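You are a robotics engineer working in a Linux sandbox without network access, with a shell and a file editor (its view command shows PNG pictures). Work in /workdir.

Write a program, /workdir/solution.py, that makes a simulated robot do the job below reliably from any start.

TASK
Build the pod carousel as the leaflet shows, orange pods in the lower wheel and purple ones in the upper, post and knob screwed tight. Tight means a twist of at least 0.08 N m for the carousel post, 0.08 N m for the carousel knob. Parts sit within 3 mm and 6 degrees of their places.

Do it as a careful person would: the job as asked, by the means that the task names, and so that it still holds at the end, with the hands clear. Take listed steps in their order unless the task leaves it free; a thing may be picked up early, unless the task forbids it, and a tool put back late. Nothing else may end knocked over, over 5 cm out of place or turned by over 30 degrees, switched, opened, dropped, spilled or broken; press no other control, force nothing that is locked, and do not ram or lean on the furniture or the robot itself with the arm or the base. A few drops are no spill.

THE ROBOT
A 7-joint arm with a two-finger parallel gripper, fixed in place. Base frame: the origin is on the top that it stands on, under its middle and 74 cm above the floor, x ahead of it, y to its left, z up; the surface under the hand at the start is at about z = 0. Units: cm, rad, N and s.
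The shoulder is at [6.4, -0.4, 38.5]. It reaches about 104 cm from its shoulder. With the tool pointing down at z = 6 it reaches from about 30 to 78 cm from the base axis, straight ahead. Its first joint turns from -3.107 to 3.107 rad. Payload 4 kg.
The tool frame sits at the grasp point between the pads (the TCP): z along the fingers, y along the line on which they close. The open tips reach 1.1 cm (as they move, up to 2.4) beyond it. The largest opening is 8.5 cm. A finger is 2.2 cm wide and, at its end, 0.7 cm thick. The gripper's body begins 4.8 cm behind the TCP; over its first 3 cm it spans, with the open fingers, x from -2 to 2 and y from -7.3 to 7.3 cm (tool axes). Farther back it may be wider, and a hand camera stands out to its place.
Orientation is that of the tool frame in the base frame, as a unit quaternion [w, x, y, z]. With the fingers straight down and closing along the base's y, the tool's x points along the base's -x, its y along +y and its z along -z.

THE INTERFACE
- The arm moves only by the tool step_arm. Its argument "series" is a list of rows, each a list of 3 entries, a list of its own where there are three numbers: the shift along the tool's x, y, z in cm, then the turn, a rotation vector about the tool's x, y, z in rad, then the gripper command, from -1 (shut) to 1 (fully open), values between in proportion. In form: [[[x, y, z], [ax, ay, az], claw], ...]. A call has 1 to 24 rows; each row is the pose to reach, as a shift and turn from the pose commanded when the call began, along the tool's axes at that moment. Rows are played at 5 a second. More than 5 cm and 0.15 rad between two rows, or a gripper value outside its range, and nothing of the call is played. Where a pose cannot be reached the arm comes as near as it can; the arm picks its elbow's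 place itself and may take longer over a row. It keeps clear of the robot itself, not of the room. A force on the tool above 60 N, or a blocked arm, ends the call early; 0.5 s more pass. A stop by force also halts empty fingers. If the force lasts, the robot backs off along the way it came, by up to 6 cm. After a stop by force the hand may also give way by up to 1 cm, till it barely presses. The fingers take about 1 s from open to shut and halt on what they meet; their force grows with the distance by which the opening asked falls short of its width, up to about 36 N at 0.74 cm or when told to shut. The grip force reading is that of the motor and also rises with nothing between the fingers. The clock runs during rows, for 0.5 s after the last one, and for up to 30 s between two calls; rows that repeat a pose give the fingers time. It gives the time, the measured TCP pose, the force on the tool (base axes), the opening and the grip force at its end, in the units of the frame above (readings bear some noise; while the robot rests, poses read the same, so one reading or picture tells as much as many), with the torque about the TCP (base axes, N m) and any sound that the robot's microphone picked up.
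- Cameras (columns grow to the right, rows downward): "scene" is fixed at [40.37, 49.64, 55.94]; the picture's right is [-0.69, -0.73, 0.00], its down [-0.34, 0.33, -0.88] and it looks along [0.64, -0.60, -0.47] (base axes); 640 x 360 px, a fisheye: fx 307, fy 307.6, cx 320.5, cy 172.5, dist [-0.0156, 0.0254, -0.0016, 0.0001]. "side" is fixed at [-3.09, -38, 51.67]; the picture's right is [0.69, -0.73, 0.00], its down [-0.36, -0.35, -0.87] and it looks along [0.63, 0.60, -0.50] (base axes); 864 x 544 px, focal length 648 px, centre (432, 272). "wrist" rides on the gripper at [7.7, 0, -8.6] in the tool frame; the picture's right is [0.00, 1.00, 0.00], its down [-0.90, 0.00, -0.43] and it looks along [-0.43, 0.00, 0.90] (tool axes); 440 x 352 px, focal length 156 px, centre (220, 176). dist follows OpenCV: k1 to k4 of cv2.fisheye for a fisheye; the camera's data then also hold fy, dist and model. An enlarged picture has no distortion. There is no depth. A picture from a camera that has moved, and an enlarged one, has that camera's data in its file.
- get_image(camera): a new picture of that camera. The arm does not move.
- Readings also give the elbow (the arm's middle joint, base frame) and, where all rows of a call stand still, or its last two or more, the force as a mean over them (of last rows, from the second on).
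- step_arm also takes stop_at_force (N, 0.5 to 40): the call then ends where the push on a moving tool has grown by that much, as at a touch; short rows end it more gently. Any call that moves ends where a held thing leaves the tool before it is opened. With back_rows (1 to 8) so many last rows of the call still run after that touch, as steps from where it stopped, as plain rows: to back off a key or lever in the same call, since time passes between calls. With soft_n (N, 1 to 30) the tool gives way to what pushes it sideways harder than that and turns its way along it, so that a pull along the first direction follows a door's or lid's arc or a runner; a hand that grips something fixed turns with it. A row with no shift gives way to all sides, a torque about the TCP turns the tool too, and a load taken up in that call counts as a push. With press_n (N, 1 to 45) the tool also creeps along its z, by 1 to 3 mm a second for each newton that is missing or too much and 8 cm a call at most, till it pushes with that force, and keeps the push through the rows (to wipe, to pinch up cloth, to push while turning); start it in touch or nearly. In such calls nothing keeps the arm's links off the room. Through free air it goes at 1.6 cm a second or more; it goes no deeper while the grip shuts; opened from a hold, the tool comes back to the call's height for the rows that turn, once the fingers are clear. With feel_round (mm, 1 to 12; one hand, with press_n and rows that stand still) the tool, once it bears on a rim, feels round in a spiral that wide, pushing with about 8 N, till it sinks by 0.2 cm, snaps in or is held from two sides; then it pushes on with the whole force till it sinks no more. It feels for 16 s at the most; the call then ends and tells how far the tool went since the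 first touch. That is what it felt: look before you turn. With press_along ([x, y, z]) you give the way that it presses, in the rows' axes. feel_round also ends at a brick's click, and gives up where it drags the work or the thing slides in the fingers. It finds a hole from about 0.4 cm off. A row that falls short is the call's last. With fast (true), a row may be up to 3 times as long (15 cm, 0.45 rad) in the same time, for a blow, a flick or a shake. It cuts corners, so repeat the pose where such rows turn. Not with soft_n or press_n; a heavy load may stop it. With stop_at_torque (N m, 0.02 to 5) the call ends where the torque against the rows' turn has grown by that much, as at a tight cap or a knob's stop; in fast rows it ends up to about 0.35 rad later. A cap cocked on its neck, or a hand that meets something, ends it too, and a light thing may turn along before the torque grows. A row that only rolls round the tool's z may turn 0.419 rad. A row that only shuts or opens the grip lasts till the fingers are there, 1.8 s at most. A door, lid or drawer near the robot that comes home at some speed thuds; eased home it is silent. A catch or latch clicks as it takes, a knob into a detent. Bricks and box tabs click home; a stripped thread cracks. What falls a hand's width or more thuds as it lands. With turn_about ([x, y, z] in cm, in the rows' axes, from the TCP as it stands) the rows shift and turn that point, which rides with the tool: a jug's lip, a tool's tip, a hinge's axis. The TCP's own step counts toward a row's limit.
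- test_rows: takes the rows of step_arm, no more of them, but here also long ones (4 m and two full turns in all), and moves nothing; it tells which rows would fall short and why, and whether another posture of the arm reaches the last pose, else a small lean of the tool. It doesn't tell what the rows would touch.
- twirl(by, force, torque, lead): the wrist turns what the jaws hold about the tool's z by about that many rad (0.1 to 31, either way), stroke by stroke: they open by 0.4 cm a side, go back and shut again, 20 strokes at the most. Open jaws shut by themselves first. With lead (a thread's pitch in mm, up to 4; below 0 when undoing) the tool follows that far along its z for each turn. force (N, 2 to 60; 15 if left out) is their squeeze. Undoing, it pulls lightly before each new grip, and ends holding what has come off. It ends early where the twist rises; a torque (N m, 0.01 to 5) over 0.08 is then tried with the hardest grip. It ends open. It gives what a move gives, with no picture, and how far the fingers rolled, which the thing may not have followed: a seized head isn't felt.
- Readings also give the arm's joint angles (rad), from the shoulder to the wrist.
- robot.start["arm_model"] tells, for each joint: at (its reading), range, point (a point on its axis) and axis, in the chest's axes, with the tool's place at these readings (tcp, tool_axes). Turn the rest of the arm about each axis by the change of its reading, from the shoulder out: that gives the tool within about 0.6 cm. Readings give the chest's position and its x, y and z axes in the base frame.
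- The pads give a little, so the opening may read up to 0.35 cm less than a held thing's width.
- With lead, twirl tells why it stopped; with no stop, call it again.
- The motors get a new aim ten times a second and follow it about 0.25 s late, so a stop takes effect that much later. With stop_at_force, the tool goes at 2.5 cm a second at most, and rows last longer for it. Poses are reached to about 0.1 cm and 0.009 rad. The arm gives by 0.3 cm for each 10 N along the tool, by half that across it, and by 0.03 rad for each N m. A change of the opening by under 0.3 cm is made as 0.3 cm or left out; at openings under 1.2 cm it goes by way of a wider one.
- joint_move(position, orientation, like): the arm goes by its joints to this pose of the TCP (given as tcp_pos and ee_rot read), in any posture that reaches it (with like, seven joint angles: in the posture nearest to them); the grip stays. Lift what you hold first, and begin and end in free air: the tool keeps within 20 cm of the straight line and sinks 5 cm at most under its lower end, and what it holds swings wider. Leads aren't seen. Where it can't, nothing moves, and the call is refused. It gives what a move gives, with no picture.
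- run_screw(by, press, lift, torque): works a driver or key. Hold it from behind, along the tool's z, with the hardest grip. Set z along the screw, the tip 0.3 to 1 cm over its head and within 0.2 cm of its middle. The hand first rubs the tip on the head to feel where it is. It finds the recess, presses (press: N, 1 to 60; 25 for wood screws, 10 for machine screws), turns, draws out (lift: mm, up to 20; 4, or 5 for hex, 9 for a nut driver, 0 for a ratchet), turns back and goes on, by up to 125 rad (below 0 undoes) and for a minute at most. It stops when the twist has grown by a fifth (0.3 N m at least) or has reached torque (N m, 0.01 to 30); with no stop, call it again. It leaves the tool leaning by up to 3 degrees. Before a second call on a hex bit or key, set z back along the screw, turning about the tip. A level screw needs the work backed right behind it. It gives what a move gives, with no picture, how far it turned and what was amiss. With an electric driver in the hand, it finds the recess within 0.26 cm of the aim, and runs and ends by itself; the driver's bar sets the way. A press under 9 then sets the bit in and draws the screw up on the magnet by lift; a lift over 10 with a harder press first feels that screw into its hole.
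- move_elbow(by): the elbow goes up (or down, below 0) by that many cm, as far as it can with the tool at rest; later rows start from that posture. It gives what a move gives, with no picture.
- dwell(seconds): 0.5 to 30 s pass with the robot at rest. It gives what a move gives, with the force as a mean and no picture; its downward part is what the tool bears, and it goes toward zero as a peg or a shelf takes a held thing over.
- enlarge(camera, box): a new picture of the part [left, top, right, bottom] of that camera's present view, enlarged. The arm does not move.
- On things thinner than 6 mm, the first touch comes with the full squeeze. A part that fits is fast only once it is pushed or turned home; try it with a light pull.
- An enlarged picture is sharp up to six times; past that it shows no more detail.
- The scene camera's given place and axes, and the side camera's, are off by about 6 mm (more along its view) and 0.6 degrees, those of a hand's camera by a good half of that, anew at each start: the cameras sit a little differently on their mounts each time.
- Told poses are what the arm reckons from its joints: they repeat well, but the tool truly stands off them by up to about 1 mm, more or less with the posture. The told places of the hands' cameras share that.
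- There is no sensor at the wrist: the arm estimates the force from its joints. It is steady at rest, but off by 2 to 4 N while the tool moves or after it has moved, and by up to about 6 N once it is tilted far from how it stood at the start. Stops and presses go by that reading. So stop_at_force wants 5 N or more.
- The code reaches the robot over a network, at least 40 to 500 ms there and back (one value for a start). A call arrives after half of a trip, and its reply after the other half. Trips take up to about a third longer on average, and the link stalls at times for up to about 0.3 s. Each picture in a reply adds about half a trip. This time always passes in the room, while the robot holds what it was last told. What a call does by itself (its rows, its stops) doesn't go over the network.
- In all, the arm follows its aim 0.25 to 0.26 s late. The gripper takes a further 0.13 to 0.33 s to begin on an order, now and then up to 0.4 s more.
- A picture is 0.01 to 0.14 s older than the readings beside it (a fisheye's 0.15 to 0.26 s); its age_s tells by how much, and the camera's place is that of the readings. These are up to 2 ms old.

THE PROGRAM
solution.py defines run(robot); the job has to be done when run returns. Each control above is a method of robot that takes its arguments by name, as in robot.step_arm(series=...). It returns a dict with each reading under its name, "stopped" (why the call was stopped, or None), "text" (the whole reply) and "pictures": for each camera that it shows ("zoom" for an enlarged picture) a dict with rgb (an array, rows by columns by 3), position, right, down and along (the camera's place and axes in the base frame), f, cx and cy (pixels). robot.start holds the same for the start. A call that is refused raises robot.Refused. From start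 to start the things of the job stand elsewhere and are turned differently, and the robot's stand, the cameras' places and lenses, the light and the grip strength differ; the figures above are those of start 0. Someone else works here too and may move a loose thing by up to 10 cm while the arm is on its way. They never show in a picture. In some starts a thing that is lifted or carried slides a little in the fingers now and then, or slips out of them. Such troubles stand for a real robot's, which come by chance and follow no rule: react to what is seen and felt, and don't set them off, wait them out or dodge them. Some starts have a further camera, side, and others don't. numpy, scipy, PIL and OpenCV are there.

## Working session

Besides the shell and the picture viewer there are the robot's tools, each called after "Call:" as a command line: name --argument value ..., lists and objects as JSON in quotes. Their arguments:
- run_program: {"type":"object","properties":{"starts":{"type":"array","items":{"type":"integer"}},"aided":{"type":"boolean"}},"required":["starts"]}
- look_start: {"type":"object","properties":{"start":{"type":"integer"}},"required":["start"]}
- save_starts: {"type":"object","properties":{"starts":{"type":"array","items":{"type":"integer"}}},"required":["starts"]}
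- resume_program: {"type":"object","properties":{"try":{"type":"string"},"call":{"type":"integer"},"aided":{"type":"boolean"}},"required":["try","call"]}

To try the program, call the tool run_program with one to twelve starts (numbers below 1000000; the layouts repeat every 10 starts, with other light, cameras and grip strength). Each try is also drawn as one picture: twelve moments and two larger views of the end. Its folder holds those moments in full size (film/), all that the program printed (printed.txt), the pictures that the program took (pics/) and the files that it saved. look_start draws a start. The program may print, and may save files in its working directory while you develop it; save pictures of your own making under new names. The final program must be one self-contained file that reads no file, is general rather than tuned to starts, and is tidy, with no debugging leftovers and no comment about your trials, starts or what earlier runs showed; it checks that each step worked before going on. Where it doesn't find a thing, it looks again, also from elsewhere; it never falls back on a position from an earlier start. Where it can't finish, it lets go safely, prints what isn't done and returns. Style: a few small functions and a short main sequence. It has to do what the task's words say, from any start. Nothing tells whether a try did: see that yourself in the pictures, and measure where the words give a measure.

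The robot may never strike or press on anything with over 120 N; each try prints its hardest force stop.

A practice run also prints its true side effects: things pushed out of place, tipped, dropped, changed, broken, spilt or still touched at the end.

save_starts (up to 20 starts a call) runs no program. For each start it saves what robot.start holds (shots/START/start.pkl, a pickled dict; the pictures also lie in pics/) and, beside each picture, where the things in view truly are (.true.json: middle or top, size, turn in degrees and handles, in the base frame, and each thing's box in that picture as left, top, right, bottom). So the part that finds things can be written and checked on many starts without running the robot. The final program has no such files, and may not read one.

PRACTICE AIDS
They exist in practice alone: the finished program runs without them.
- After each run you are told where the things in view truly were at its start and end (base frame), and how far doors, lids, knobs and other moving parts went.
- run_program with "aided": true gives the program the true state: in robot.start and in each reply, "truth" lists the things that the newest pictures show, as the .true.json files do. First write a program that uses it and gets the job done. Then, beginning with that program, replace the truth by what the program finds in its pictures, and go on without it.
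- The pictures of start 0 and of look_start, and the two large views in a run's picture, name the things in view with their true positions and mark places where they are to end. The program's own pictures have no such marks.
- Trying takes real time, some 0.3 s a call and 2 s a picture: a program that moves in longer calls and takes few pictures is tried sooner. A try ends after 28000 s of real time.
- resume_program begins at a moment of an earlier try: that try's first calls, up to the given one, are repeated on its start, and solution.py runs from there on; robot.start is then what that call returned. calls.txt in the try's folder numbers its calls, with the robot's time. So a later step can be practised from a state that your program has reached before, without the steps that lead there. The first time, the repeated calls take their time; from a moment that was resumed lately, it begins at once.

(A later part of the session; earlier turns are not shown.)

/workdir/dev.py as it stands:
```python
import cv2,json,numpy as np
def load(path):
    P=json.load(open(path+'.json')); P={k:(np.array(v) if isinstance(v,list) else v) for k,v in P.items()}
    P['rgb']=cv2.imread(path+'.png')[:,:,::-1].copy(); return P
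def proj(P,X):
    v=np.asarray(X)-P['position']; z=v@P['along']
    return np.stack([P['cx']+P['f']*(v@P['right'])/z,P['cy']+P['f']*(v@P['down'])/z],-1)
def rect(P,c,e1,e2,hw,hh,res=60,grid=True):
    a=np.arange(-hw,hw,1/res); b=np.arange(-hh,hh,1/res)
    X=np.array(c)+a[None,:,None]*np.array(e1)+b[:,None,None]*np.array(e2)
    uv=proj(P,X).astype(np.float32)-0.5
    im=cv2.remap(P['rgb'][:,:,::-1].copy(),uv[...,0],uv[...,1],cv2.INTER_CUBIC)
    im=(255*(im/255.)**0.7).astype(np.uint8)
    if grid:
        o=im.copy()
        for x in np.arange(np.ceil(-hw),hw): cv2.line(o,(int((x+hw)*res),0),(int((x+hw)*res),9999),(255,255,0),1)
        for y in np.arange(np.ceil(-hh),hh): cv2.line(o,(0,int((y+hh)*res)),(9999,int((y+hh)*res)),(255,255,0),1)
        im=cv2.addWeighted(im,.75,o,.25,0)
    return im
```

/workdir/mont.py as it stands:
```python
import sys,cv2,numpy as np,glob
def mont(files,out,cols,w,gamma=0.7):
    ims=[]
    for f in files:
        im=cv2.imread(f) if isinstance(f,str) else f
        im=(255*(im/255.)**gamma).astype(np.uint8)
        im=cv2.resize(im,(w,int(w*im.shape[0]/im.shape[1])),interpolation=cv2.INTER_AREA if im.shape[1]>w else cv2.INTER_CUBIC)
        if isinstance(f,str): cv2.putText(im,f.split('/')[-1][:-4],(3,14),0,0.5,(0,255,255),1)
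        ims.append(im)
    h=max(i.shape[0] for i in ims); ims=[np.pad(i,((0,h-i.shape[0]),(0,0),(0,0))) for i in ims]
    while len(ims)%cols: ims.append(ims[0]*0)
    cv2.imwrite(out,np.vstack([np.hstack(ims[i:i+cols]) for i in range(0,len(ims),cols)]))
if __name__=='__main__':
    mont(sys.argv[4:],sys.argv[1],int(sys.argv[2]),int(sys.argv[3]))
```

Call:
run_program --starts '[20,21,22,23,24,25,26,27,28,29]' --aided true

```text
start 20: the program crashed; ended at 83 s after 39 calls; force stops 0; side effects: none; picture: runs/008_start20/film.png
truly, at the start (base frame, cm): carousel foot middle [52.9, 17.2, 1.4], turned -134.0 degrees; brass bearing middle [62.6, 43.4, 0.6], turned 23.0 degrees; spacer sleeve middle [55.5, -16.3, 2.2], turned 103.0 degrees; pod wheel middle [74.2, 18.4, 1.2], turned -90.0 degrees; hazelnut coffee pod middle [86.8, 36.0, 2.2], turned 4.0 degrees; hazelnut coffee pod middle [74.7, 50.1, 2.2], turned 119.0 degrees; hazelnut coffee pod middle [67.1, 37.2, 2.2], turned -85.0 degrees; hazelnut coffee pod middle [50.5, 35.8, 2.2], turned 111.0 degrees; pod wheel middle [58.0, 2.1, 1.2], turned -90.0 degrees; espresso coffee pod middle [35.3, 1.3, 2.2], turned -113.0 degrees; espresso coffee pod middle [48.5, -12.1, 2.2], turned -151.0 degrees; espresso coffee pod middle [25.0, 25.5, 2.2], turned -85.0 degrees; espresso coffee pod middle [30.3, -9.3, 2.2], turned 129.0 degrees; carousel post middle [35.7, 19.5, 1.1], turned -82.0 degrees; carousel knob middle [61.6, 27.5, 1.5], turned -74.0 degrees
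truly, at the end (base frame, cm): carousel foot middle [52.9, 17.2, 1.4], turned -134.0 degrees; brass bearing middle [62.6, 43.4, 0.6], turned 23.0 degrees; spacer sleeve middle [55.5, -16.3, 2.2], turned 103.0 degrees; pod wheel middle [74.2, 18.4, 1.2], turned -90.0 degrees; hazelnut coffee pod middle [86.8, 36.0, 2.2], turned 4.0 degrees; hazelnut coffee pod middle [74.7, 50.1, 2.2], turned 119.0 degrees; hazelnut coffee pod middle [67.1, 37.2, 2.2], turned -85.0 degrees; hazelnut coffee pod middle [50.5, 35.8, 2.2], turned 111.0 degrees; pod wheel middle [58.0, 2.1, 1.2], turned -90.0 degrees; espresso coffee pod middle [35.3, 1.3, 2.2], turned -113.0 degrees; espresso coffee pod middle [48.5, -12.1, 2.2], turned -151.0 degrees; espresso coffee pod middle [25.0, 25.5, 2.2], turned -85.0 degrees; espresso coffee pod middle [30.3, -9.3, 2.2], turned 129.0 degrees; carousel post middle [35.7, 19.5, 1.1], turned -82.0 degrees; carousel knob middle [61.6, 27.5, 1.5], turned -74.0 degrees; carousel leaflet middle [79.6, -3.2, 13.3], turned -135.0 degrees
Traceback (most recent call last):
  File "solution.py", line 89, in run
    a.move([a.p[0],a.p[1],33]); p=np.array([c[0],c[1],33.]); a.jm(p,R,ik(p,R))
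                                                             ~~~~^^^^^^^^^^^^^
  File "solution.py", line 32, in jm
    return s.take(s.r.joint_move(position=list(map(float,p)),orientation=q_of(R),**kw))
                  ~~~~~~~~~~~~~~^^^^^^^^^^^^^^^^^^^^^^^^^^^^^^^^^^^^^^^^^^^^^^^^^^^^^^
Refused: it found no way there; nothing moved

start 21: the program ran to its end; ended at 101 s after 52 calls; force stops 0; side effects: none; picture: runs/008_start21/film.png
truly, at the start (base frame, cm): carousel foot middle [51.3, 12.0, 1.4], turned -141.0 degrees; brass bearing middle [78.1, 23.0, 0.6], turned -4.0 degrees; spacer sleeve middle [26.1, -8.9, 2.2], turned -101.0 degrees; pod wheel middle [67.2, 11.3, 1.2], turned -90.0 degrees; hazelnut coffee pod middle [80.3, 44.6, 2.2], turned -35.0 degrees; hazelnut coffee pod middle [47.6, 26.4, 2.2], turned -31.0 degrees; hazelnut coffee pod middle [47.4, 42.7, 2.2], turned -48.0 degrees; hazelnut coffee pod middle [62.1, 42.2, 2.2], turned 44.0 degrees; pod wheel middle [50.9, -5.0, 1.2], turned -90.0 degrees; espresso coffee pod middle [22.8, 19.1, 2.2], turned 87.0 degrees; espresso coffee pod middle [27.1, 3.2, 2.2], turned -122.0 degrees; espresso coffee pod middle [44.5, -23.1, 2.2], turned 160.0 degrees; espresso coffee pod middle [26.1, -20.2, 2.2], turned 141.0 degrees; carousel post middle [36.3, 21.4, 1.1], turned 175.0 degrees; carousel knob middle [60.5, 29.4, 1.5], turned 136.0 degrees
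truly, at the end (base frame, cm): carousel foot middle [51.3, 12.0, 1.4], turned -141.0 degrees; brass bearing middle [78.1, 23.0, 0.6], turned -4.0 degrees; spacer sleeve middle [26.1, -8.9, 2.2], turned -101.0 degrees; pod wheel middle [67.2, 11.3, 1.2], turned -90.0 degrees; hazelnut coffee pod middle [80.3, 44.6, 2.2], turned -35.0 degrees; hazelnut coffee pod middle [47.6, 26.4, 2.2], turned -31.0 degrees; hazelnut coffee pod middle [47.4, 42.7, 2.2], turned -48.0 degrees; hazelnut coffee pod middle [62.1, 42.2, 2.2], turned 44.0 degrees; pod wheel middle [50.9, -5.0, 1.2], turned -90.0 degrees; espresso coffee pod middle [22.8, 19.1, 2.2], turned 87.0 degrees; espresso coffee pod middle [27.1, 3.2, 2.2], turned -122.0 degrees; espresso coffee pod middle [44.5, -23.1, 2.2], turned 160.0 degrees; espresso coffee pod middle [26.1, -20.2, 2.2], turned 141.0 degrees; carousel post middle [36.3, 21.4, 1.1], turned 175.0 degrees; carousel knob middle [60.5, 29.4, 1.5], turned 136.0 degrees; carousel leaflet middle [72.5, -10.3, 13.3], turned -135.0 degrees

start 22: the program ran to its end; ended at 92 s after 52 calls; force stops 0; side effects: none; picture: runs/008_start22/film.png
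truly, at the start (base frame, cm): carousel foot middle [52.8, 22.6, 1.4], turned -133.0 degrees; brass bearing middle [74.1, 46.9, 0.6], turned -169.0 degrees; spacer sleeve middle [37.9, 16.2, 2.2], turned 26.0 degrees; pod wheel middle [70.7, 21.9, 1.2], turned -90.0 degrees; hazelnut coffee pod middle [59.9, 34.5, 2.2], turned -168.0 degrees; hazelnut coffee pod middle [51.7, 39.5, 2.2], turned -140.0 degrees; hazelnut coffee pod middle [86.0, 43.8, 2.2], turned -154.0 degrees; hazelnut coffee pod middle [63.2, 50.3, 2.2], turned 164.0 degrees; pod wheel middle [53.5, 4.9, 1.2], turned -98.0 degrees; espresso coffee pod middle [30.7, 22.6, 2.2], turned 89.0 degrees; espresso coffee pod middle [52.0, -16.5, 2.2], turned -122.0 degrees; espresso coffee pod middle [36.2, 29.0, 2.2], turned 13.0 degrees; espresso coffee pod middle [26.7, 11.4, 2.2], turned 157.0 degrees; carousel post middle [34.9, -7.9, 1.1], turned -123.0 degrees; carousel knob middle [45.0, 34.1, 1.5], turned 151.0 degrees
truly, at the end (base frame, cm): carousel foot middle [52.8, 22.6, 1.4], turned -133.0 degrees; brass bearing middle [74.1, 46.9, 0.6], turned -169.0 degrees; spacer sleeve middle [37.9, 16.2, 2.2], turned 26.0 degrees; pod wheel middle [70.7, 21.9, 1.2], turned -90.0 degrees; hazelnut coffee pod middle [59.9, 34.5, 2.2], turned -168.0 degrees; hazelnut coffee pod middle [51.7, 39.5, 2.2], turned -140.0 degrees; hazelnut coffee pod middle [86.0, 43.8, 2.2], turned -154.0 degrees; hazelnut coffee pod middle [63.2, 50.3, 2.2], turned 164.0 degrees; pod wheel middle [53.5, 4.9, 1.2], turned -98.0 degrees; espresso coffee pod middle [30.7, 22.6, 2.2], turned 89.0 degrees; espresso coffee pod middle [52.0, -16.5, 2.2], turned -122.0 degrees; espresso coffee pod middle [36.2, 29.0,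 2.2], turned 13.0 degrees; espresso coffee pod middle [26.7, 11.4, 2.2], turned 157.0 degrees; carousel post middle [34.9, -7.9, 1.1], turned -123.0 degrees; carousel knob middle [45.0, 34.1, 1.5], turned 151.0 degrees; carousel leaflet middle [76.1, 0.3, 13.3], turned -135.0 degrees

start 23: the program crashed; ended at 69 s after 34 calls; force stops 0; side effects: none; picture: runs/008_start23/film.png
truly, at the start (base frame, cm): carousel foot middle [52.0, 20.8, 1.4], turned -132.0 degrees; brass bearing middle [49.7, 49.3, 0.6], turned -158.0 degrees; spacer sleeve middle [33.5, -10.2, 2.2], turned -44.0 degrees; pod wheel middle [67.2, 18.4, 1.2], turned -90.0 degrees; hazelnut coffee pod middle [90.3, 27.7, 2.2], turned 166.0 degrees; hazelnut coffee pod middle [80.9, 35.0, 2.2], turned -22.0 degrees; hazelnut coffee pod middle [38.6, 29.1, 2.2], turned 80.0 degrees; hazelnut coffee pod middle [72.9, 37.3, 2.2], turned 139.0 degrees; pod wheel middle [44.5, -1.1, 1.2], turned 39.0 degrees; espresso coffee pod middle [29.7, 24.6, 2.2], turned -115.0 degrees; espresso coffee pod middle [24.8, 15.0, 2.2], turned -45.0 degrees; espresso coffee pod middle [25.3, 2.4, 2.2], turned -27.0 degrees; espresso coffee pod middle [35.6, -17.7, 2.2], turned 88.0 degrees; carousel post middle [38.7, 13.2, 1.1], turned -21.0 degrees; carousel knob middle [61.1, 43.8, 1.5], turned -29.0 degrees; carousel leaflet middle [73.4, -4.3, 13.3], turned -135.0 degrees
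truly, at the end (base frame, cm): carousel foot middle [52.0, 20.8, 1.4], turned -132.0 degrees; brass bearing middle [49.7, 49.3, 0.6], turned -158.0 degrees; spacer sleeve middle [33.5, -10.2, 2.2], turned -44.0 degrees; pod wheel middle [67.2, 18.4, 1.2], turned -90.0 degrees; hazelnut coffee pod middle [90.3, 27.7, 2.2], turned 166.0 degrees; hazelnut coffee pod middle [80.9, 35.0, 2.2], turned -22.0 degrees; hazelnut coffee pod middle [38.6, 29.1, 2.2], turned 80.0 degrees; hazelnut coffee pod middle [72.9, 37.3, 2.2], turned 139.0 degrees; pod wheel middle [44.5, -1.1, 1.2], turned 39.0 degrees; espresso coffee pod middle [29.7, 24.6, 2.2], turned -115.0 degrees; espresso coffee pod middle [24.8, 15.0, 2.2], turned -45.0 degrees; espresso coffee pod middle [25.3, 2.4, 2.2], turned -27.0 degrees; espresso coffee pod middle [35.6, -17.7, 2.2], turned 88.0 degrees; carousel post middle [38.7, 13.2, 1.1], turned -21.0 degrees; carousel knob middle [61.1, 43.8, 1.5], turned -29.0 degrees
Traceback (most recent call last):
  File "solution.py", line 89, in run
    a.move([a.p[0],a.p[1],33]); p=np.array([c[0],c[1],33.]); a.jm(p,R,ik(p,R))
                                                             ~~~~^^^^^^^^^^^^^
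  File "solution.py", line 32, in jm
    return s.take(s.r.joint_move(position=list(map(float,p)),orientation=q_of(R),**kw))
                  ~~~~~~~~~~~~~~^^^^^^^^^^^^^^^^^^^^^^^^^^^^^^^^^^^^^^^^^^^^^^^^^^^^^^
Refused: it found no way there; nothing moved

start 24: the program ran to its end; ended at 101 s after 52 calls; force stops 0; side effects: none; picture: runs/008_start24/film.png
truly, at the start (base frame, cm): carousel foot middle [39.7, -3.9, 1.4], turned -42.0 degrees; brass bearing middle [12.6, 30.9, 0.6], turned 110.0 degrees; spacer sleeve middle [70.3, -21.2, 2.2], turned -7.0 degrees; pod wheel middle [41.7, 14.1, 1.2], turned 0.0 degrees; hazelnut coffee pod middle [21.6, 0.7, 2.2], turned 99.0 degrees; hazelnut coffee pod middle [15.9, 16.4, 2.2], turned -19.0 degrees; hazelnut coffee pod middle [32.4, 31.2, 2.2], turned 163.0 degrees; hazelnut coffee pod middle [22.3, 24.5, 2.2], turned 41.0 degrees; pod wheel middle [58.0, -2.1, 1.2], turned 0.0 degrees; espresso coffee pod middle [65.1, -38.3, 2.2], turned -39.0 degrees; espresso coffee pod middle [44.4, -16.6, 2.2], turned -157.0 degrees; espresso coffee pod middle [46.2, -28.9, 2.2], turned 22.0 degrees; espresso coffee pod middle [36.2, -22.1, 2.2], turned 82.0 degrees; carousel post middle [24.5, -14.0, 1.1], turned -59.0 degrees; carousel knob middle [28.4, 4.6, 1.5], turned -121.0 degrees; thumb nut middle [71.4, -41.7, 0.7], turned 135.0 degrees
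truly, at the end (base frame, cm): carousel foot middle [39.7, -3.9, 1.4], turned -42.0 degrees; brass bearing middle [12.6, 30.9, 0.6], turned 110.0 degrees; spacer sleeve middle [70.3, -21.2, 2.2], turned -7.0 degrees; pod wheel middle [41.7, 14.1, 1.2], turned 0.0 degrees; hazelnut coffee pod middle [21.6, 0.7, 2.2], turned 99.0 degrees; hazelnut coffee pod middle [15.9, 16.4, 2.2], turned -19.0 degrees; hazelnut coffee pod middle [32.4, 31.2, 2.2], turned 163.0 degrees; hazelnut coffee pod middle [22.3, 24.5, 2.2], turned 41.0 degrees; pod wheel middle [58.0, -2.1, 1.2], turned 0.0 degrees; espresso coffee pod middle [65.1, -38.3, 2.2], turned -39.0 degrees; espresso coffee pod middle [44.4, -16.6, 2.2], turned -157.0 degrees; espresso coffee pod middle [46.2, -28.9, 2.2], turned 22.0 degrees; espresso coffee pod middle [36.2, -22.1, 2.2], turned 82.0 degrees; carousel post middle [24.5, -14.0, 1.1], turned -59.0 degrees; carousel knob middle [28.4, 4.6, 1.5], turned -121.0 degrees; carousel leaflet middle [63.9, 20.0, 13.3], turned -44.0 degrees

start 25: the program ran to its end; ended at 85 s after 52 calls; force stops 0; side effects: none; picture: runs/008_start25/film.png
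truly, at the start (base frame, cm): carousel foot middle [16.2, -51.4, 1.4], turned 127.0 degrees; brass bearing middle [38.3, -78.0, 0.6], turned -26.0 degrees; spacer sleeve middle [-14.7, -36.1, 2.2], turned -77.0 degrees; pod wheel middle [11.3, -67.2, 1.2], turned 180.0 degrees; hazelnut coffee pod middle [33.7, -54.1, 2.2], turned 84.0 degrees; hazelnut coffee pod middle [25.2, -40.9, 2.2], turned -30.0 degrees; hazelnut coffee pod middle [42.0, -57.8, 2.2], turned -74.0 degrees; hazelnut coffee pod middle [46.7, -71.6, 2.2], turned -96.0 degrees; pod wheel middle [-3.5, -49.3, 1.2], turned 176.0 degrees; espresso coffee pod middle [12.1, -23.7, 2.2], turned -111.0 degrees; espresso coffee pod middle [-22.2, -43.4, 2.2], turned -97.0 degrees; espresso coffee pod middle [-11.2, -30.3, 2.2], turned 145.0 degrees; espresso coffee pod middle [7.0, -34.7, 2.2], turned 30.0 degrees; carousel post middle [-6.6, -22.1, 1.1], turned 108.0 degrees; carousel knob middle [28.3, -83.2, 1.5], turned 97.0 degrees; carousel leaflet middle [-10.4, -73.5, 13.3], turned 135.0 degrees
truly, at the end (base frame, cm): carousel foot middle [16.2, -51.4, 1.4], turned 127.0 degrees; brass bearing middle [38.3, -78.0, 0.6], turned -26.0 degrees; spacer sleeve middle [-14.7, -36.1, 2.2], turned -77.0 degrees; pod wheel middle [11.3, -67.2, 1.2], turned 180.0 degrees; hazelnut coffee pod middle [33.7, -54.1, 2.2], turned 84.0 degrees; hazelnut coffee pod middle [25.2, -40.9, 2.2], turned -30.0 degrees; hazelnut coffee pod middle [42.0, -57.8, 2.2], turned -74.0 degrees; hazelnut coffee pod middle [46.7, -71.6, 2.2], turned -96.0 degrees; pod wheel middle [-3.5, -49.3, 1.2], turned 176.0 degrees; espresso coffee pod middle [12.1, -23.7, 2.2], turned -111.0 degrees; espresso coffee pod middle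 [-22.2, -43.4, 2.2], turned -97.0 degrees; espresso coffee pod middle [-11.2, -30.3, 2.2], turned 145.0 degrees; espresso coffee pod middle [7.0, -34.7, 2.2], turned 30.0 degrees; carousel post middle [-6.6, -22.1, 1.1], turned 108.0 degrees; carousel knob middle [28.3, -83.2, 1.5], turned 97.0 degrees; carousel leaflet middle [-10.4, -73.5, 13.3], turned 135.0 degrees

start 26: the program ran to its end; ended at 92 s after 52 calls; force stops 0; side effects: none; picture: runs/008_start26/film.png
truly, at the start (base frame, cm): carousel foot middle [52.3, 11.2, 1.4], turned -129.0 degrees; brass bearing middle [89.4, 12.0, 0.6], turned 97.0 degrees; spacer sleeve middle [30.4, 11.5, 2.2], turned 61.0 degrees; pod wheel middle [67.2, 11.3, 1.2], turned -90.0 degrees; hazelnut coffee pod middle [48.6, 45.6, 2.2], turned 2.0 degrees; hazelnut coffee pod middle [86.5, 30.8, 2.2], turned 171.0 degrees; hazelnut coffee pod middle [56.9, 25.9, 2.2], turned -92.0 degrees; hazelnut coffee pod middle [63.0, 47.8, 2.2], turned 79.0 degrees; pod wheel middle [50.9, -5.0, 1.2], turned -90.0 degrees; espresso coffee pod middle [34.1, 17.7, 2.2], turned -88.0 degrees; espresso coffee pod middle [27.4, -17.1, 2.2], turned -117.0 degrees; espresso coffee pod middle [38.5, -19.9, 2.2], turned -148.0 degrees; espresso coffee pod middle [34.8, -11.8, 2.2], turned 160.0 degrees; carousel post middle [31.9, -1.0, 1.1], turned 57.0 degrees; carousel knob middle [43.0, 27.8, 1.5], turned 22.0 degrees; carousel leaflet middle [73.6, -9.6, 13.3], turned -136.0 degrees
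truly, at the end (base frame, cm): carousel foot middle [52.3, 11.2, 1.4], turned -129.0 degrees; brass bearing middle [89.4, 12.0, 0.6], turned 97.0 degrees; spacer sleeve middle [30.4, 11.5, 2.2], turned 61.0 degrees; pod wheel middle [67.2, 11.3, 1.2], turned -90.0 degrees; hazelnut coffee pod middle [48.6, 45.6, 2.2], turned 2.0 degrees; hazelnut coffee pod middle [86.5, 30.8, 2.2], turned 171.0 degrees; hazelnut coffee pod middle [56.9, 25.9, 2.2], turned -92.0 degrees; hazelnut coffee pod middle [63.0, 47.8, 2.2], turned 79.0 degrees; pod wheel middle [50.9, -5.0, 1.2], turned -90.0 degrees; espresso coffee pod middle [34.1, 17.7, 2.2], turned -88.0 degrees; espresso coffee pod middle [27.4, -17.1, 2.2], turned -117.0 degrees; espresso coffee pod middle [38.5, -19.9, 2.2], turned -148.0 degrees; espresso coffee pod middle [34.8, -11.8, 2.2], turned 160.0 degrees; carousel post middle [31.9, -1.0, 1.1], turned 57.0 degrees; carousel knob middle [43.0, 27.8, 1.5], turned 22.0 degrees; carousel leaflet middle [73.6, -9.6, 13.3], turned -136.0 degrees

start 27: the program ran to its end; ended at 106 s after 52 calls; force stops 0; side effects: none; picture: runs/008_start27/film.png
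truly, at the start (base frame, cm): carousel foot middle [52.5, 10.4, 1.4], turned -157.0 degrees; brass bearing middle [77.0, 40.5, 0.6], turned 153.0 degrees; spacer sleeve middle [42.4, -19.6, 2.2], turned -13.0 degrees; pod wheel middle [67.2, 11.3, 1.2], turned -90.0 degrees; hazelnut coffee pod middle [72.8, 29.1, 2.2], turned 165.0 degrees; hazelnut coffee pod middle [57.7, 27.5, 2.2], turned 112.0 degrees; hazelnut coffee pod middle [85.0, 16.4, 2.2], turned -154.0 degrees; hazelnut coffee pod middle [61.4, 46.1, 2.2], turned -7.0 degrees; pod wheel middle [50.9, -5.0, 1.2], turned -90.0 degrees; espresso coffee pod middle [28.9, -4.2, 2.2], turned -32.0 degrees; espresso coffee pod middle [16.4, 6.9, 2.2], turned 114.0 degrees; espresso coffee pod middle [37.6, 20.2, 2.2], turned 124.0 degrees; espresso coffee pod middle [34.9, -16.0, 2.2], turned -156.0 degrees; carousel post middle [45.3, 39.4, 1.1], turned -60.0 degrees; carousel knob middle [46.2, 22.8, 1.5], turned -170.0 degrees; carousel leaflet middle [72.3, -12.1, 13.3], turned -134.0 degrees
truly, at the end (base frame, cm): carousel foot middle [52.5, 10.4, 1.4], turned -157.0 degrees; brass bearing middle [77.0, 40.5, 0.6], turned 153.0 degrees; spacer sleeve middle [42.4, -19.6, 2.2], turned -13.0 degrees; pod wheel middle [67.2, 11.3, 1.2], turned -90.0 degrees; hazelnut coffee pod middle [72.8, 29.1, 2.2], turned 165.0 degrees; hazelnut coffee pod middle [57.7, 27.5, 2.2], turned 112.0 degrees; hazelnut coffee pod middle [85.0, 16.4, 2.2], turned -154.0 degrees; hazelnut coffee pod middle [61.4, 46.1, 2.2], turned -7.0 degrees; pod wheel middle [50.9, -5.0, 1.2], turned -90.0 degrees; espresso coffee pod middle [28.9, -4.2, 2.2], turned -32.0 degrees; espresso coffee pod middle [16.4, 6.9, 2.2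], turned 114.0 degrees; espresso coffee pod middle [37.6, 20.2, 2.2], turned 124.0 degrees; espresso coffee pod middle [34.9, -16.0, 2.2], turned -156.0 degrees; carousel post middle [45.3, 39.4, 1.1], turned -60.0 degrees; carousel knob middle [46.2, 22.8, 1.5], turned -170.0 degrees; carousel leaflet middle [72.3, -12.1, 13.3], turned -134.0 degrees

start 28: the program crashed; ended at 72 s after 39 calls; force stops 0; side effects: none; picture: runs/008_start28/film.png
truly, at the start (base frame, cm): carousel foot middle [48.3, 18.2, 1.4], turned -127.0 degrees; brass bearing middle [62.8, 41.7, 0.6], turned -133.0 degrees; spacer sleeve middle [19.9, 10.9, 2.2], turned -113.0 degrees; pod wheel middle [69.0, 22.5, 1.2], turned -76.0 degrees; hazelnut coffee pod middle [34.3, 16.4, 2.2], turned 136.0 degrees; hazelnut coffee pod middle [90.1, 28.2, 2.2], turned 120.0 degrees; hazelnut coffee pod middle [70.0, 34.1, 2.2], turned -137.0 degrees; hazelnut coffee pod middle [80.9, 32.5, 2.2], turned -121.0 degrees; pod wheel middle [50.9, 2.1, 1.2], turned -90.0 degrees; espresso coffee pod middle [23.8, 24.3, 2.2], turned -145.0 degrees; espresso coffee pod middle [34.1, -8.9, 2.2], turned 152.0 degrees; espresso coffee pod middle [41.0, 33.8, 2.2], turned -160.0 degrees; espresso coffee pod middle [31.0, -1.7, 2.2], turned 40.0 degrees; carousel post middle [28.0, 6.9, 1.1], turned -174.0 degrees; carousel knob middle [54.7, 31.4, 1.5], turned -65.0 degrees
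truly, at the end (base frame, cm): carousel foot middle [48.3, 18.2, 1.4], turned -127.0 degrees; brass bearing middle [62.8, 41.7, 0.6], turned -133.0 degrees; spacer sleeve middle [19.9, 10.9, 2.2], turned -113.0 degrees; pod wheel middle [69.0, 22.5, 1.2], turned -76.0 degrees; hazelnut coffee pod middle [34.3, 16.4, 2.2], turned 136.0 degrees; hazelnut coffee pod middle [90.1, 28.2, 2.2], turned 120.0 degrees; hazelnut coffee pod middle [70.0, 34.1, 2.2], turned -137.0 degrees; hazelnut coffee pod middle [80.9, 32.5, 2.2], turned -121.0 degrees; pod wheel middle [50.9, 2.1, 1.2], turned -90.0 degrees; espresso coffee pod middle [23.8, 24.3, 2.2], turned -145.0 degrees; espresso coffee pod middle [34.1, -8.9, 2.2], turned 152.0 degrees; espresso coffee pod middle [41.0, 33.8, 2.2], turned -160.0 degrees; espresso coffee pod middle [31.0, -1.7, 2.2], turned 40.0 degrees; carousel post middle [28.0, 6.9, 1.1], turned -174.0 degrees; carousel knob middle [54.7, 31.4, 1.5], turned -65.0 degrees
Traceback (most recent call last):
  File "solution.py", line 89, in run
    a.move([a.p[0],a.p[1],33]); p=np.array([c[0],c[1],33.]); a.jm(p,R,ik(p,R))
                                                             ~~~~^^^^^^^^^^^^^
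  File "solution.py", line 32, in jm
    return s.take(s.r.joint_move(position=list(map(float,p)),orientation=q_of(R),**kw))
                  ~~~~~~~~~~~~~~^^^^^^^^^^^^^^^^^^^^^^^^^^^^^^^^^^^^^^^^^^^^^^^^^^^^^^
Refused: it found no way there; nothing moved

start 29: the program ran to its end; ended at 93 s after 52 calls; force stops 0; side effects: none; picture: runs/008_start29/film.png
truly, at the start (base frame, cm): carousel foot middle [42.4, -6.9, 1.4], turned -33.0 degrees; brass bearing middle [17.1, 21.8, 0.6], turned 60.0 degrees; spacer sleeve middle [50.0, -16.3, 2.2], turned 163.0 degrees; pod wheel middle [37.4, 15.5, 1.2], turned -61.0 degrees; hazelnut coffee pod middle [34.5, -17.9, 2.2], turned -160.0 degrees; hazelnut coffee pod middle [17.0, 1.3, 2.2], turned 128.0 degrees; hazelnut coffee pod middle [29.5, 34.9, 2.2], turned -40.0 degrees; hazelnut coffee pod middle [20.7, 9.3, 2.2], turned -129.0 degrees; pod wheel middle [62.2, -8.1, 1.2], turned 24.0 degrees; espresso coffee pod middle [51.9, -33.2, 2.2], turned -37.0 degrees; espresso coffee pod middle [45.0, -27.4, 2.2], turned 48.0 degrees; espresso coffee pod middle [64.8, -36.4, 2.2], turned -61.0 degrees; espresso coffee pod middle [79.3, -3.0, 2.2], turned 179.0 degrees; carousel post middle [24.6, -0.2, 1.1], turned 138.0 degrees; carousel knob middle [27.2, -9.9, 1.5], turned -44.0 degrees; carousel leaflet middle [64.6, 20.2, 13.3], turned -45.0 degrees
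truly, at the end (base frame, cm): carousel foot middle [42.4, -6.9, 1.4], turned -33.0 degrees; brass bearing middle [17.1, 21.8, 0.6], turned 60.0 degrees; spacer sleeve middle [50.0, -16.3, 2.2], turned 163.0 degrees; pod wheel middle [37.4, 15.5, 1.2], turned -61.0 degrees; hazelnut coffee pod middle [34.5, -17.9, 2.2], turned -160.0 degrees; hazelnut coffee pod middle [17.0, 1.3, 2.2], turned 128.0 degrees; hazelnut coffee pod middle [29.5, 34.9, 2.2], turned -40.0 degrees; hazelnut coffee pod middle [20.7, 9.3, 2.2], turned -129.0 degrees; pod wheel middle [62.2, -8.1, 1.2], turned 24.0 degrees; espresso coffee pod middle [51.9, -33.2, 2.2], turned -37.0 degrees; espresso coffee pod middle [45.0, -27.4, 2.2], turned 48.0 degrees; espresso coffee pod middle [64.8, -36.4, 2.2], turned -61.0 degrees; espresso coffee pod middle [79.3, -3.0, 2.2], turned 179.0 degrees; carousel post middle [24.6, -0.2, 1.1], turned 138.0 degrees; carousel knob middle [27.2, -9.9, 1.5], turned -44.0 degrees; carousel leaflet middle [64.6, 20.2, 13.3], turned -45.0 degrees
```

```bash
cd /workdir; ls runs; ls -la runs/*start29; du -sh runs
```

```text
002_start0
003_start0
004_start0
005_start0
006_start0
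007_start0
008_start20
008_start21
008_start22
008_start23
008_start24
008_start25
008_start26
008_start27
008_start28
008_start29
total 13092
drwxr-xr-x  4 agent agent     4096 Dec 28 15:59 .
drwxr-xr-x 18 agent agent     4096 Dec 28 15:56 ..
-rw-r--r--  1 agent agent      992 Jan  1  1970 calls.txt
drwxr-xr-x  2 agent agent     4096 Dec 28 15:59 film
-rw-r--r--  1 agent agent  1221083 Jan  1  1970 film.png
-rw-r--r--  1 agent agent 12152462 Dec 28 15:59 log.pkl
drwxr-xr-x  2 agent agent     4096 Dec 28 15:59 pics
-rw-r--r--  1 agent agent        0 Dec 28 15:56 printed.txt
-rw-r--r--  1 agent agent     5468 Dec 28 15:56 solution.py
226M	runs
```

```bash
cd /workdir
python3 -c "
import pickle,cv2,numpy as np
from mont import mont
ims=[]
for s,k in ((21,1),(22,3),(24,5),(25,7),(26,9),(27,3),(29,1),(29,7)):
    L=pickle.load(open(f'runs/008_start{s}/log.pkl','rb'))
    ims.append(np.hstack([L[k]['pic']['rgb'],L[k+1]['pic']['rgb']])[:,:,::-1].copy())
print({k:v for k,v in L[1]['pic'].items() if k!='rgb'},{k:v for k,v in L[2]['pic'].items() if k in('f','cx','cy')})
mont(ims,'tmp/a.png',2,880,1.0)
"
```

```text
{'position': array([ 35.45, -10.14,  46.54]), 'right': array([-4.269e-01,  9.043e-01,  7.000e-04]), 'down': array([0.8167, 0.3852, 0.4295]), 'along': array([ 0.3882,  0.1839, -0.9031]), 'f': 311.9, 'cx': 440.0, 'cy': 304.0, 'age_s': 0.037} {'f': 311.9, 'cx': 0.0, 'cy': 304.0}
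```

View /workdir/tmp/a.png

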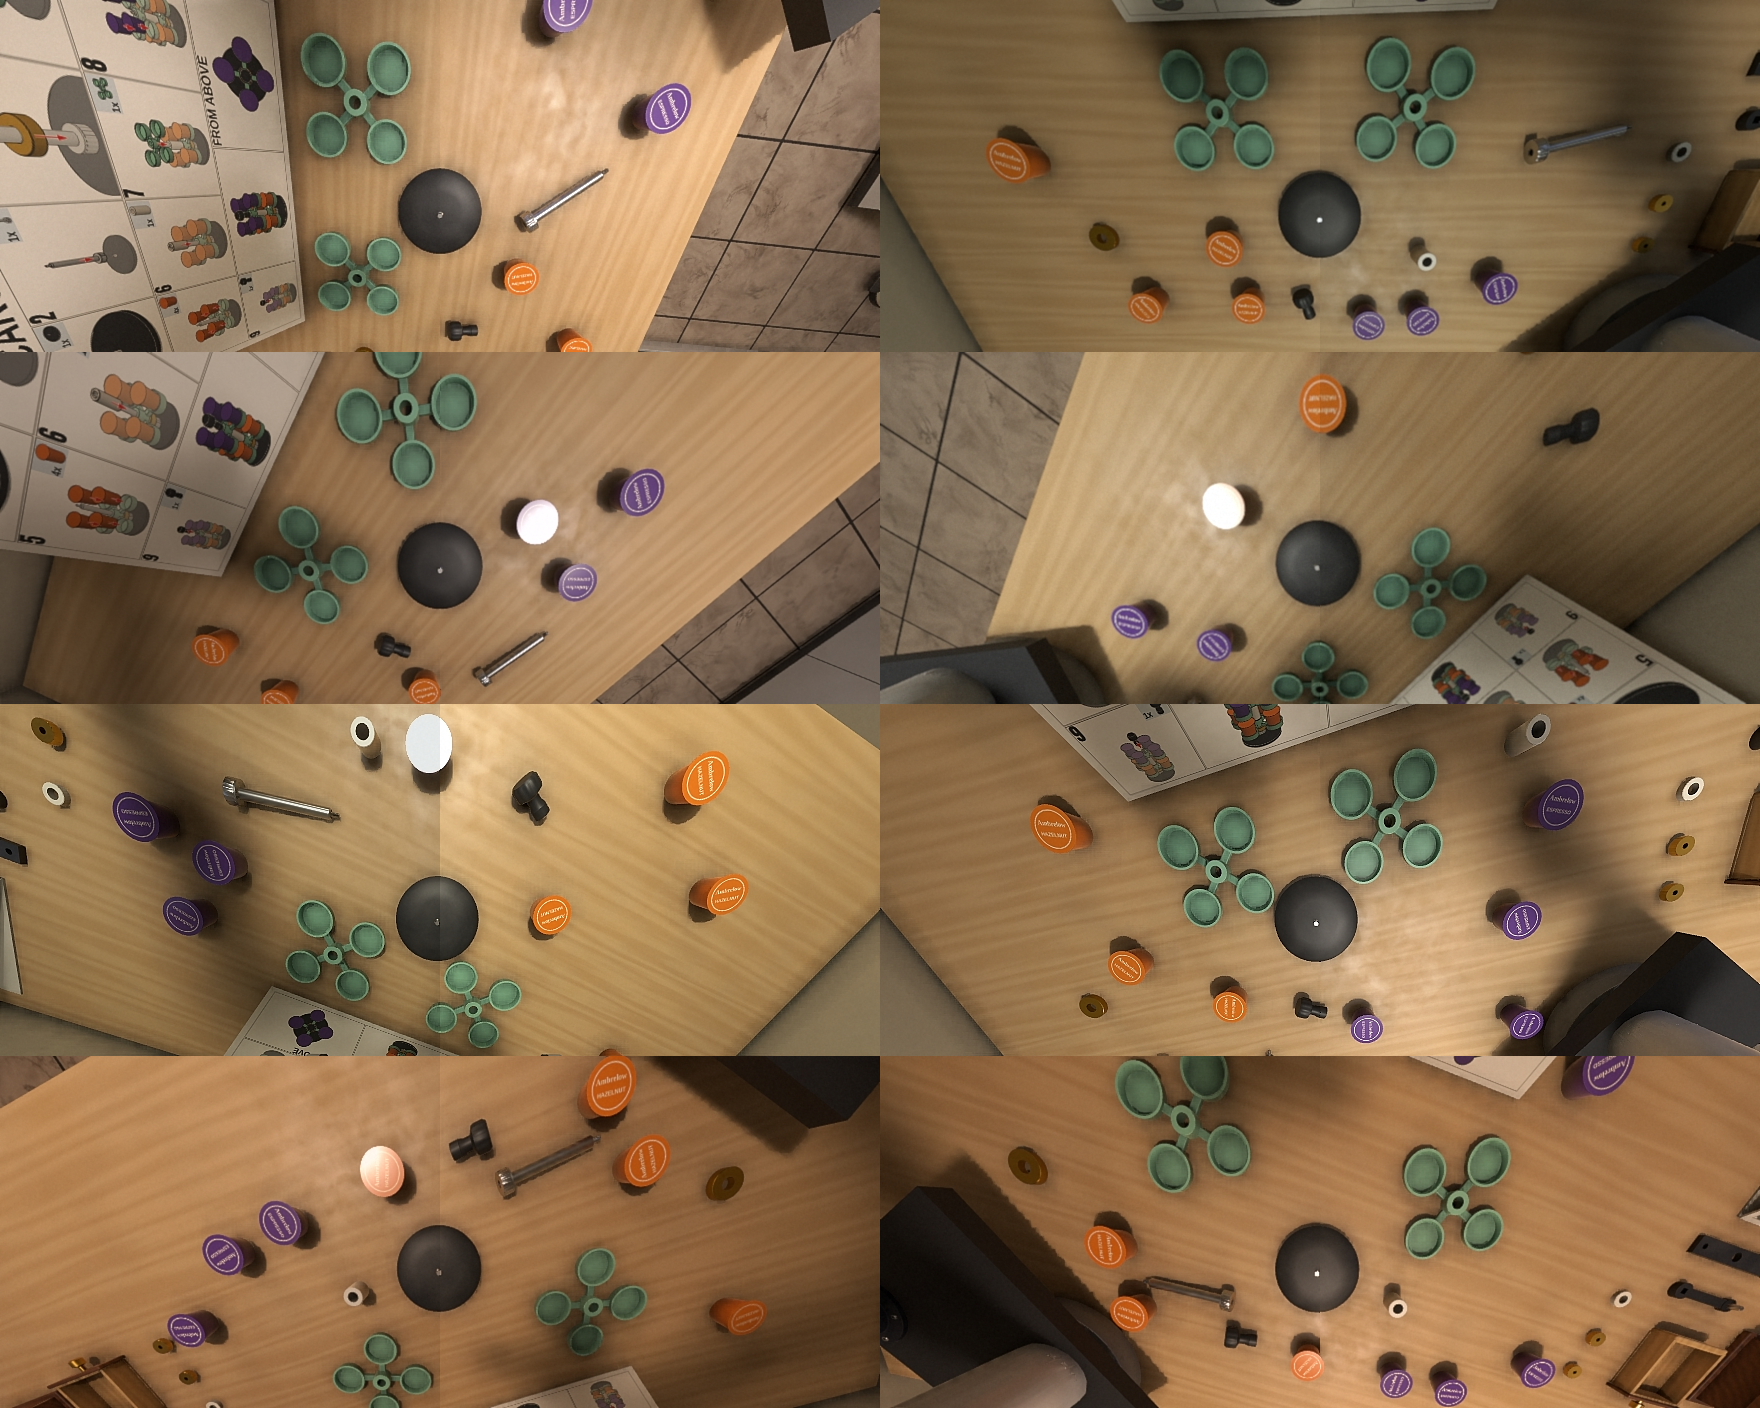

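```bash
cd /workdir; cat > tmp/col.py <<'EOF'
import sys; sys.path.insert(0,'.')
import pickle,cv2,numpy as np
from dev import proj
def feat(rgb):
    L=np.log(cv2.GaussianBlur(rgb.astype(np.float32),(0,0),1)+4); return np.dstack([L.mean(2),L[...,0]-L[...,1],L[...,1]-L[...,2]])
S={}
ims=[]
for s in (21,22,24,25,26,27,29):
    L=pickle.load(open(f'runs/008_start{s}/log.pkl','rb'))
    refs=[np.median(feat(e['pic']['rgb']).reshape(-1,3),0) for e in L]
    ref=np.median([r for r,e in zip(refs,L) if e['tag'] in 'LR'],0)
    print(s,ref.round(2),[(e['tag'][:4],)+tuple(np.round(r[1:]-ref[1:],2).tolist()) for r,e in zip(refs,L) if e['tag'] in ('first','post','knob','bearing','sleeve')])
    for e,r in zip(L,refs):
        if e['tag'] not in 'LR': continue
        F=feat(e['pic']['rgb']); bg=cv2.medianBlur(cv2.resize((F[...,0]*40).astype(np.uint8),None,fx=.25,fy=.25),21); bg=cv2.resize(bg,F.shape[1::-1])/40
        F[...,0]-=bg; F[...,1:]-=ref[1:]
        for t in e['truth']:
            n=t['name']; c=np.array(t['centre']); an=np.linspace(0,6.28,12)[:,None]; ring=np.hstack([np.cos(an),np.sin(an),0*an])
            if 'coffee pod' in n: X=c+[0,0,2.2]+ring*1.5
            elif 'bearing' in n: X=c+[0,0,.6]+ring*1.3
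            elif 'sleeve' in n: X=c+[0,0,2.2]+ring*1.0
            elif 'foot' in n: X=c+ring*4
            elif 'knob' in n: X=c+ring*.4
            elif 'wheel' in n: X=c+[0,0,1.2]+ring*1.05
            elif 'post' in n: X=c+ring*.3
            else: continue
            uv=proj(e['pic'],X).astype(int)
            if uv.min()<0 or uv[:,0].max()>439 or uv[:,1].max()>351: continue
            S.setdefault(n,[]).append(np.median(F[uv[:,1],uv[:,0]],0))
    k={21:1,22:3,24:5,25:7,26:9,27:3,29:7}[s]
    F=feat(np.hstack([L[k]['pic']['rgb'],L[k+1]['pic']['rgb']]))
    if s in (22,24,26,29): ims.append(np.hstack([np.clip((F[...,i]-ref[i])*500+128,0,255).astype(np.uint8) for i in (1,2)]))
for n,v in S.items(): print(n,len(v),*[np.percentile(np.array(v)[:,i],[0,10,50,90,100]).round(2) for i in range(3)])
cv2.imwrite('tmp/a.png',np.vstack(ims))
EOF
python3 tmp/col.py
```

```text
21 [4.9  0.23 0.33] [('firs', -0.03999999910593033, -0.10999999940395355), ('post', -0.0, -0.009999999776482582), ('knob', -0.009999999776482582, -0.019999999552965164), ('bear', 0.019999999552965164, 0.029999999329447746), ('slee', -0.009999999776482582, -0.029999999329447746)]
22 [4.55 0.18 0.34] [('firs', -0.05000000074505806, -0.10999999940395355), ('post', 0.0, -0.009999999776482582), ('knob', 0.0, 0.0), ('bear', 0.029999999329447746, 0.029999999329447746), ('slee', 0.0, 0.009999999776482582)]
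24 [4.61 0.24 0.33] [('firs', -0.03999999910593033, -0.12999999523162842), ('post', 0.009999999776482582, 0.019999999552965164), ('knob', 0.0, -0.029999999329447746), ('bear', 0.009999999776482582, -0.009999999776482582), ('slee', 0.0, 0.0)]
25 [4.65 0.18 0.34] [('firs', -0.03999999910593033, -0.07000000029802322), ('post', -0.0, -0.03999999910593033), ('knob', 0.029999999329447746, 0.019999999552965164), ('bear', 0.029999999329447746, 0.029999999329447746), ('slee', 0.0, -0.029999999329447746)]
26 [4.73 0.21 0.4 ] [('firs', -0.07000000029802322, -0.07999999821186066), ('post', -0.009999999776482582, -0.019999999552965164), ('knob', -0.009999999776482582, -0.019999999552965164), ('bear', 0.029999999329447746, 0.029999999329447746), ('slee', -0.009999999776482582, -0.019999999552965164)]
27 [4.89 0.22 0.35] [('firs', -0.05000000074505806, -0.07999999821186066), ('post', -0.009999999776482582, -0.009999999776482582), ('knob', -0.009999999776482582, -0.019999999552965164), ('bear', 0.019999999552965164, 0.029999999329447746), ('slee', -0.009999999776482582, -0.019999999552965164)]
29 [4.65 0.3  0.4 ] [('firs', -0.03999999910593033, -0.05000000074505806), ('post', 0.019999999552965164, 0.009999999776482582), ('knob', 0.009999999776482582, 0.009999999776482582), ('bear', 0.0, -0.03999999910593033), ('slee', -0.0, -0.009999999776482582)]
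pod wheel 65 [-0.51 -0.17  0.19  0.34  0.39] [-0.46 -0.45 -0.43 -0.39 -0.34] [-0.14 -0.13 -0.11 -0.08 -0.05]
hazelnut coffee pod 82 [-0.39 -0.27 -0.1   0.05  0.49] [-0.22  0.25  0.32  0.41  0.47] [-0.33  0.19  0.4   0.71  0.99]
espresso coffee pod 77 [-0.38 -0.29 -0.15  0.16  0.6 ] [-0.24 -0.09  0.06  0.15  0.22] [-0.99 -0.88 -0.71 -0.47 -0.33]
carousel post 27 [-0.55 -0.53 -0.29  0.13  0.3 ] [-0.19 -0.18 -0.13 -0.04 -0.02] [-0.33 -0.31 -0.24 -0.09 -0.04]
carousel knob 32 [-1.62 -1.26 -0.97 -0.76 -0.7 ] [-0.18 -0.17 -0.14 -0.09 -0.06] [-0.29 -0.28 -0.25 -0.19 -0.13]
brass bearing 16 [-1.09 -1.05 -0.91 -0.6  -0.21] [0.07 0.09 0.14 0.18 0.18] [0.15 0.35 0.89 1.24 1.27]
spacer sleeve 21 [-0.02  0.    0.15  0.35  0.4 ] [-0.19 -0.15 -0.13 -0.06 -0.  ] [-0.28 -0.24 -0.21 -0.09 -0.03]
```

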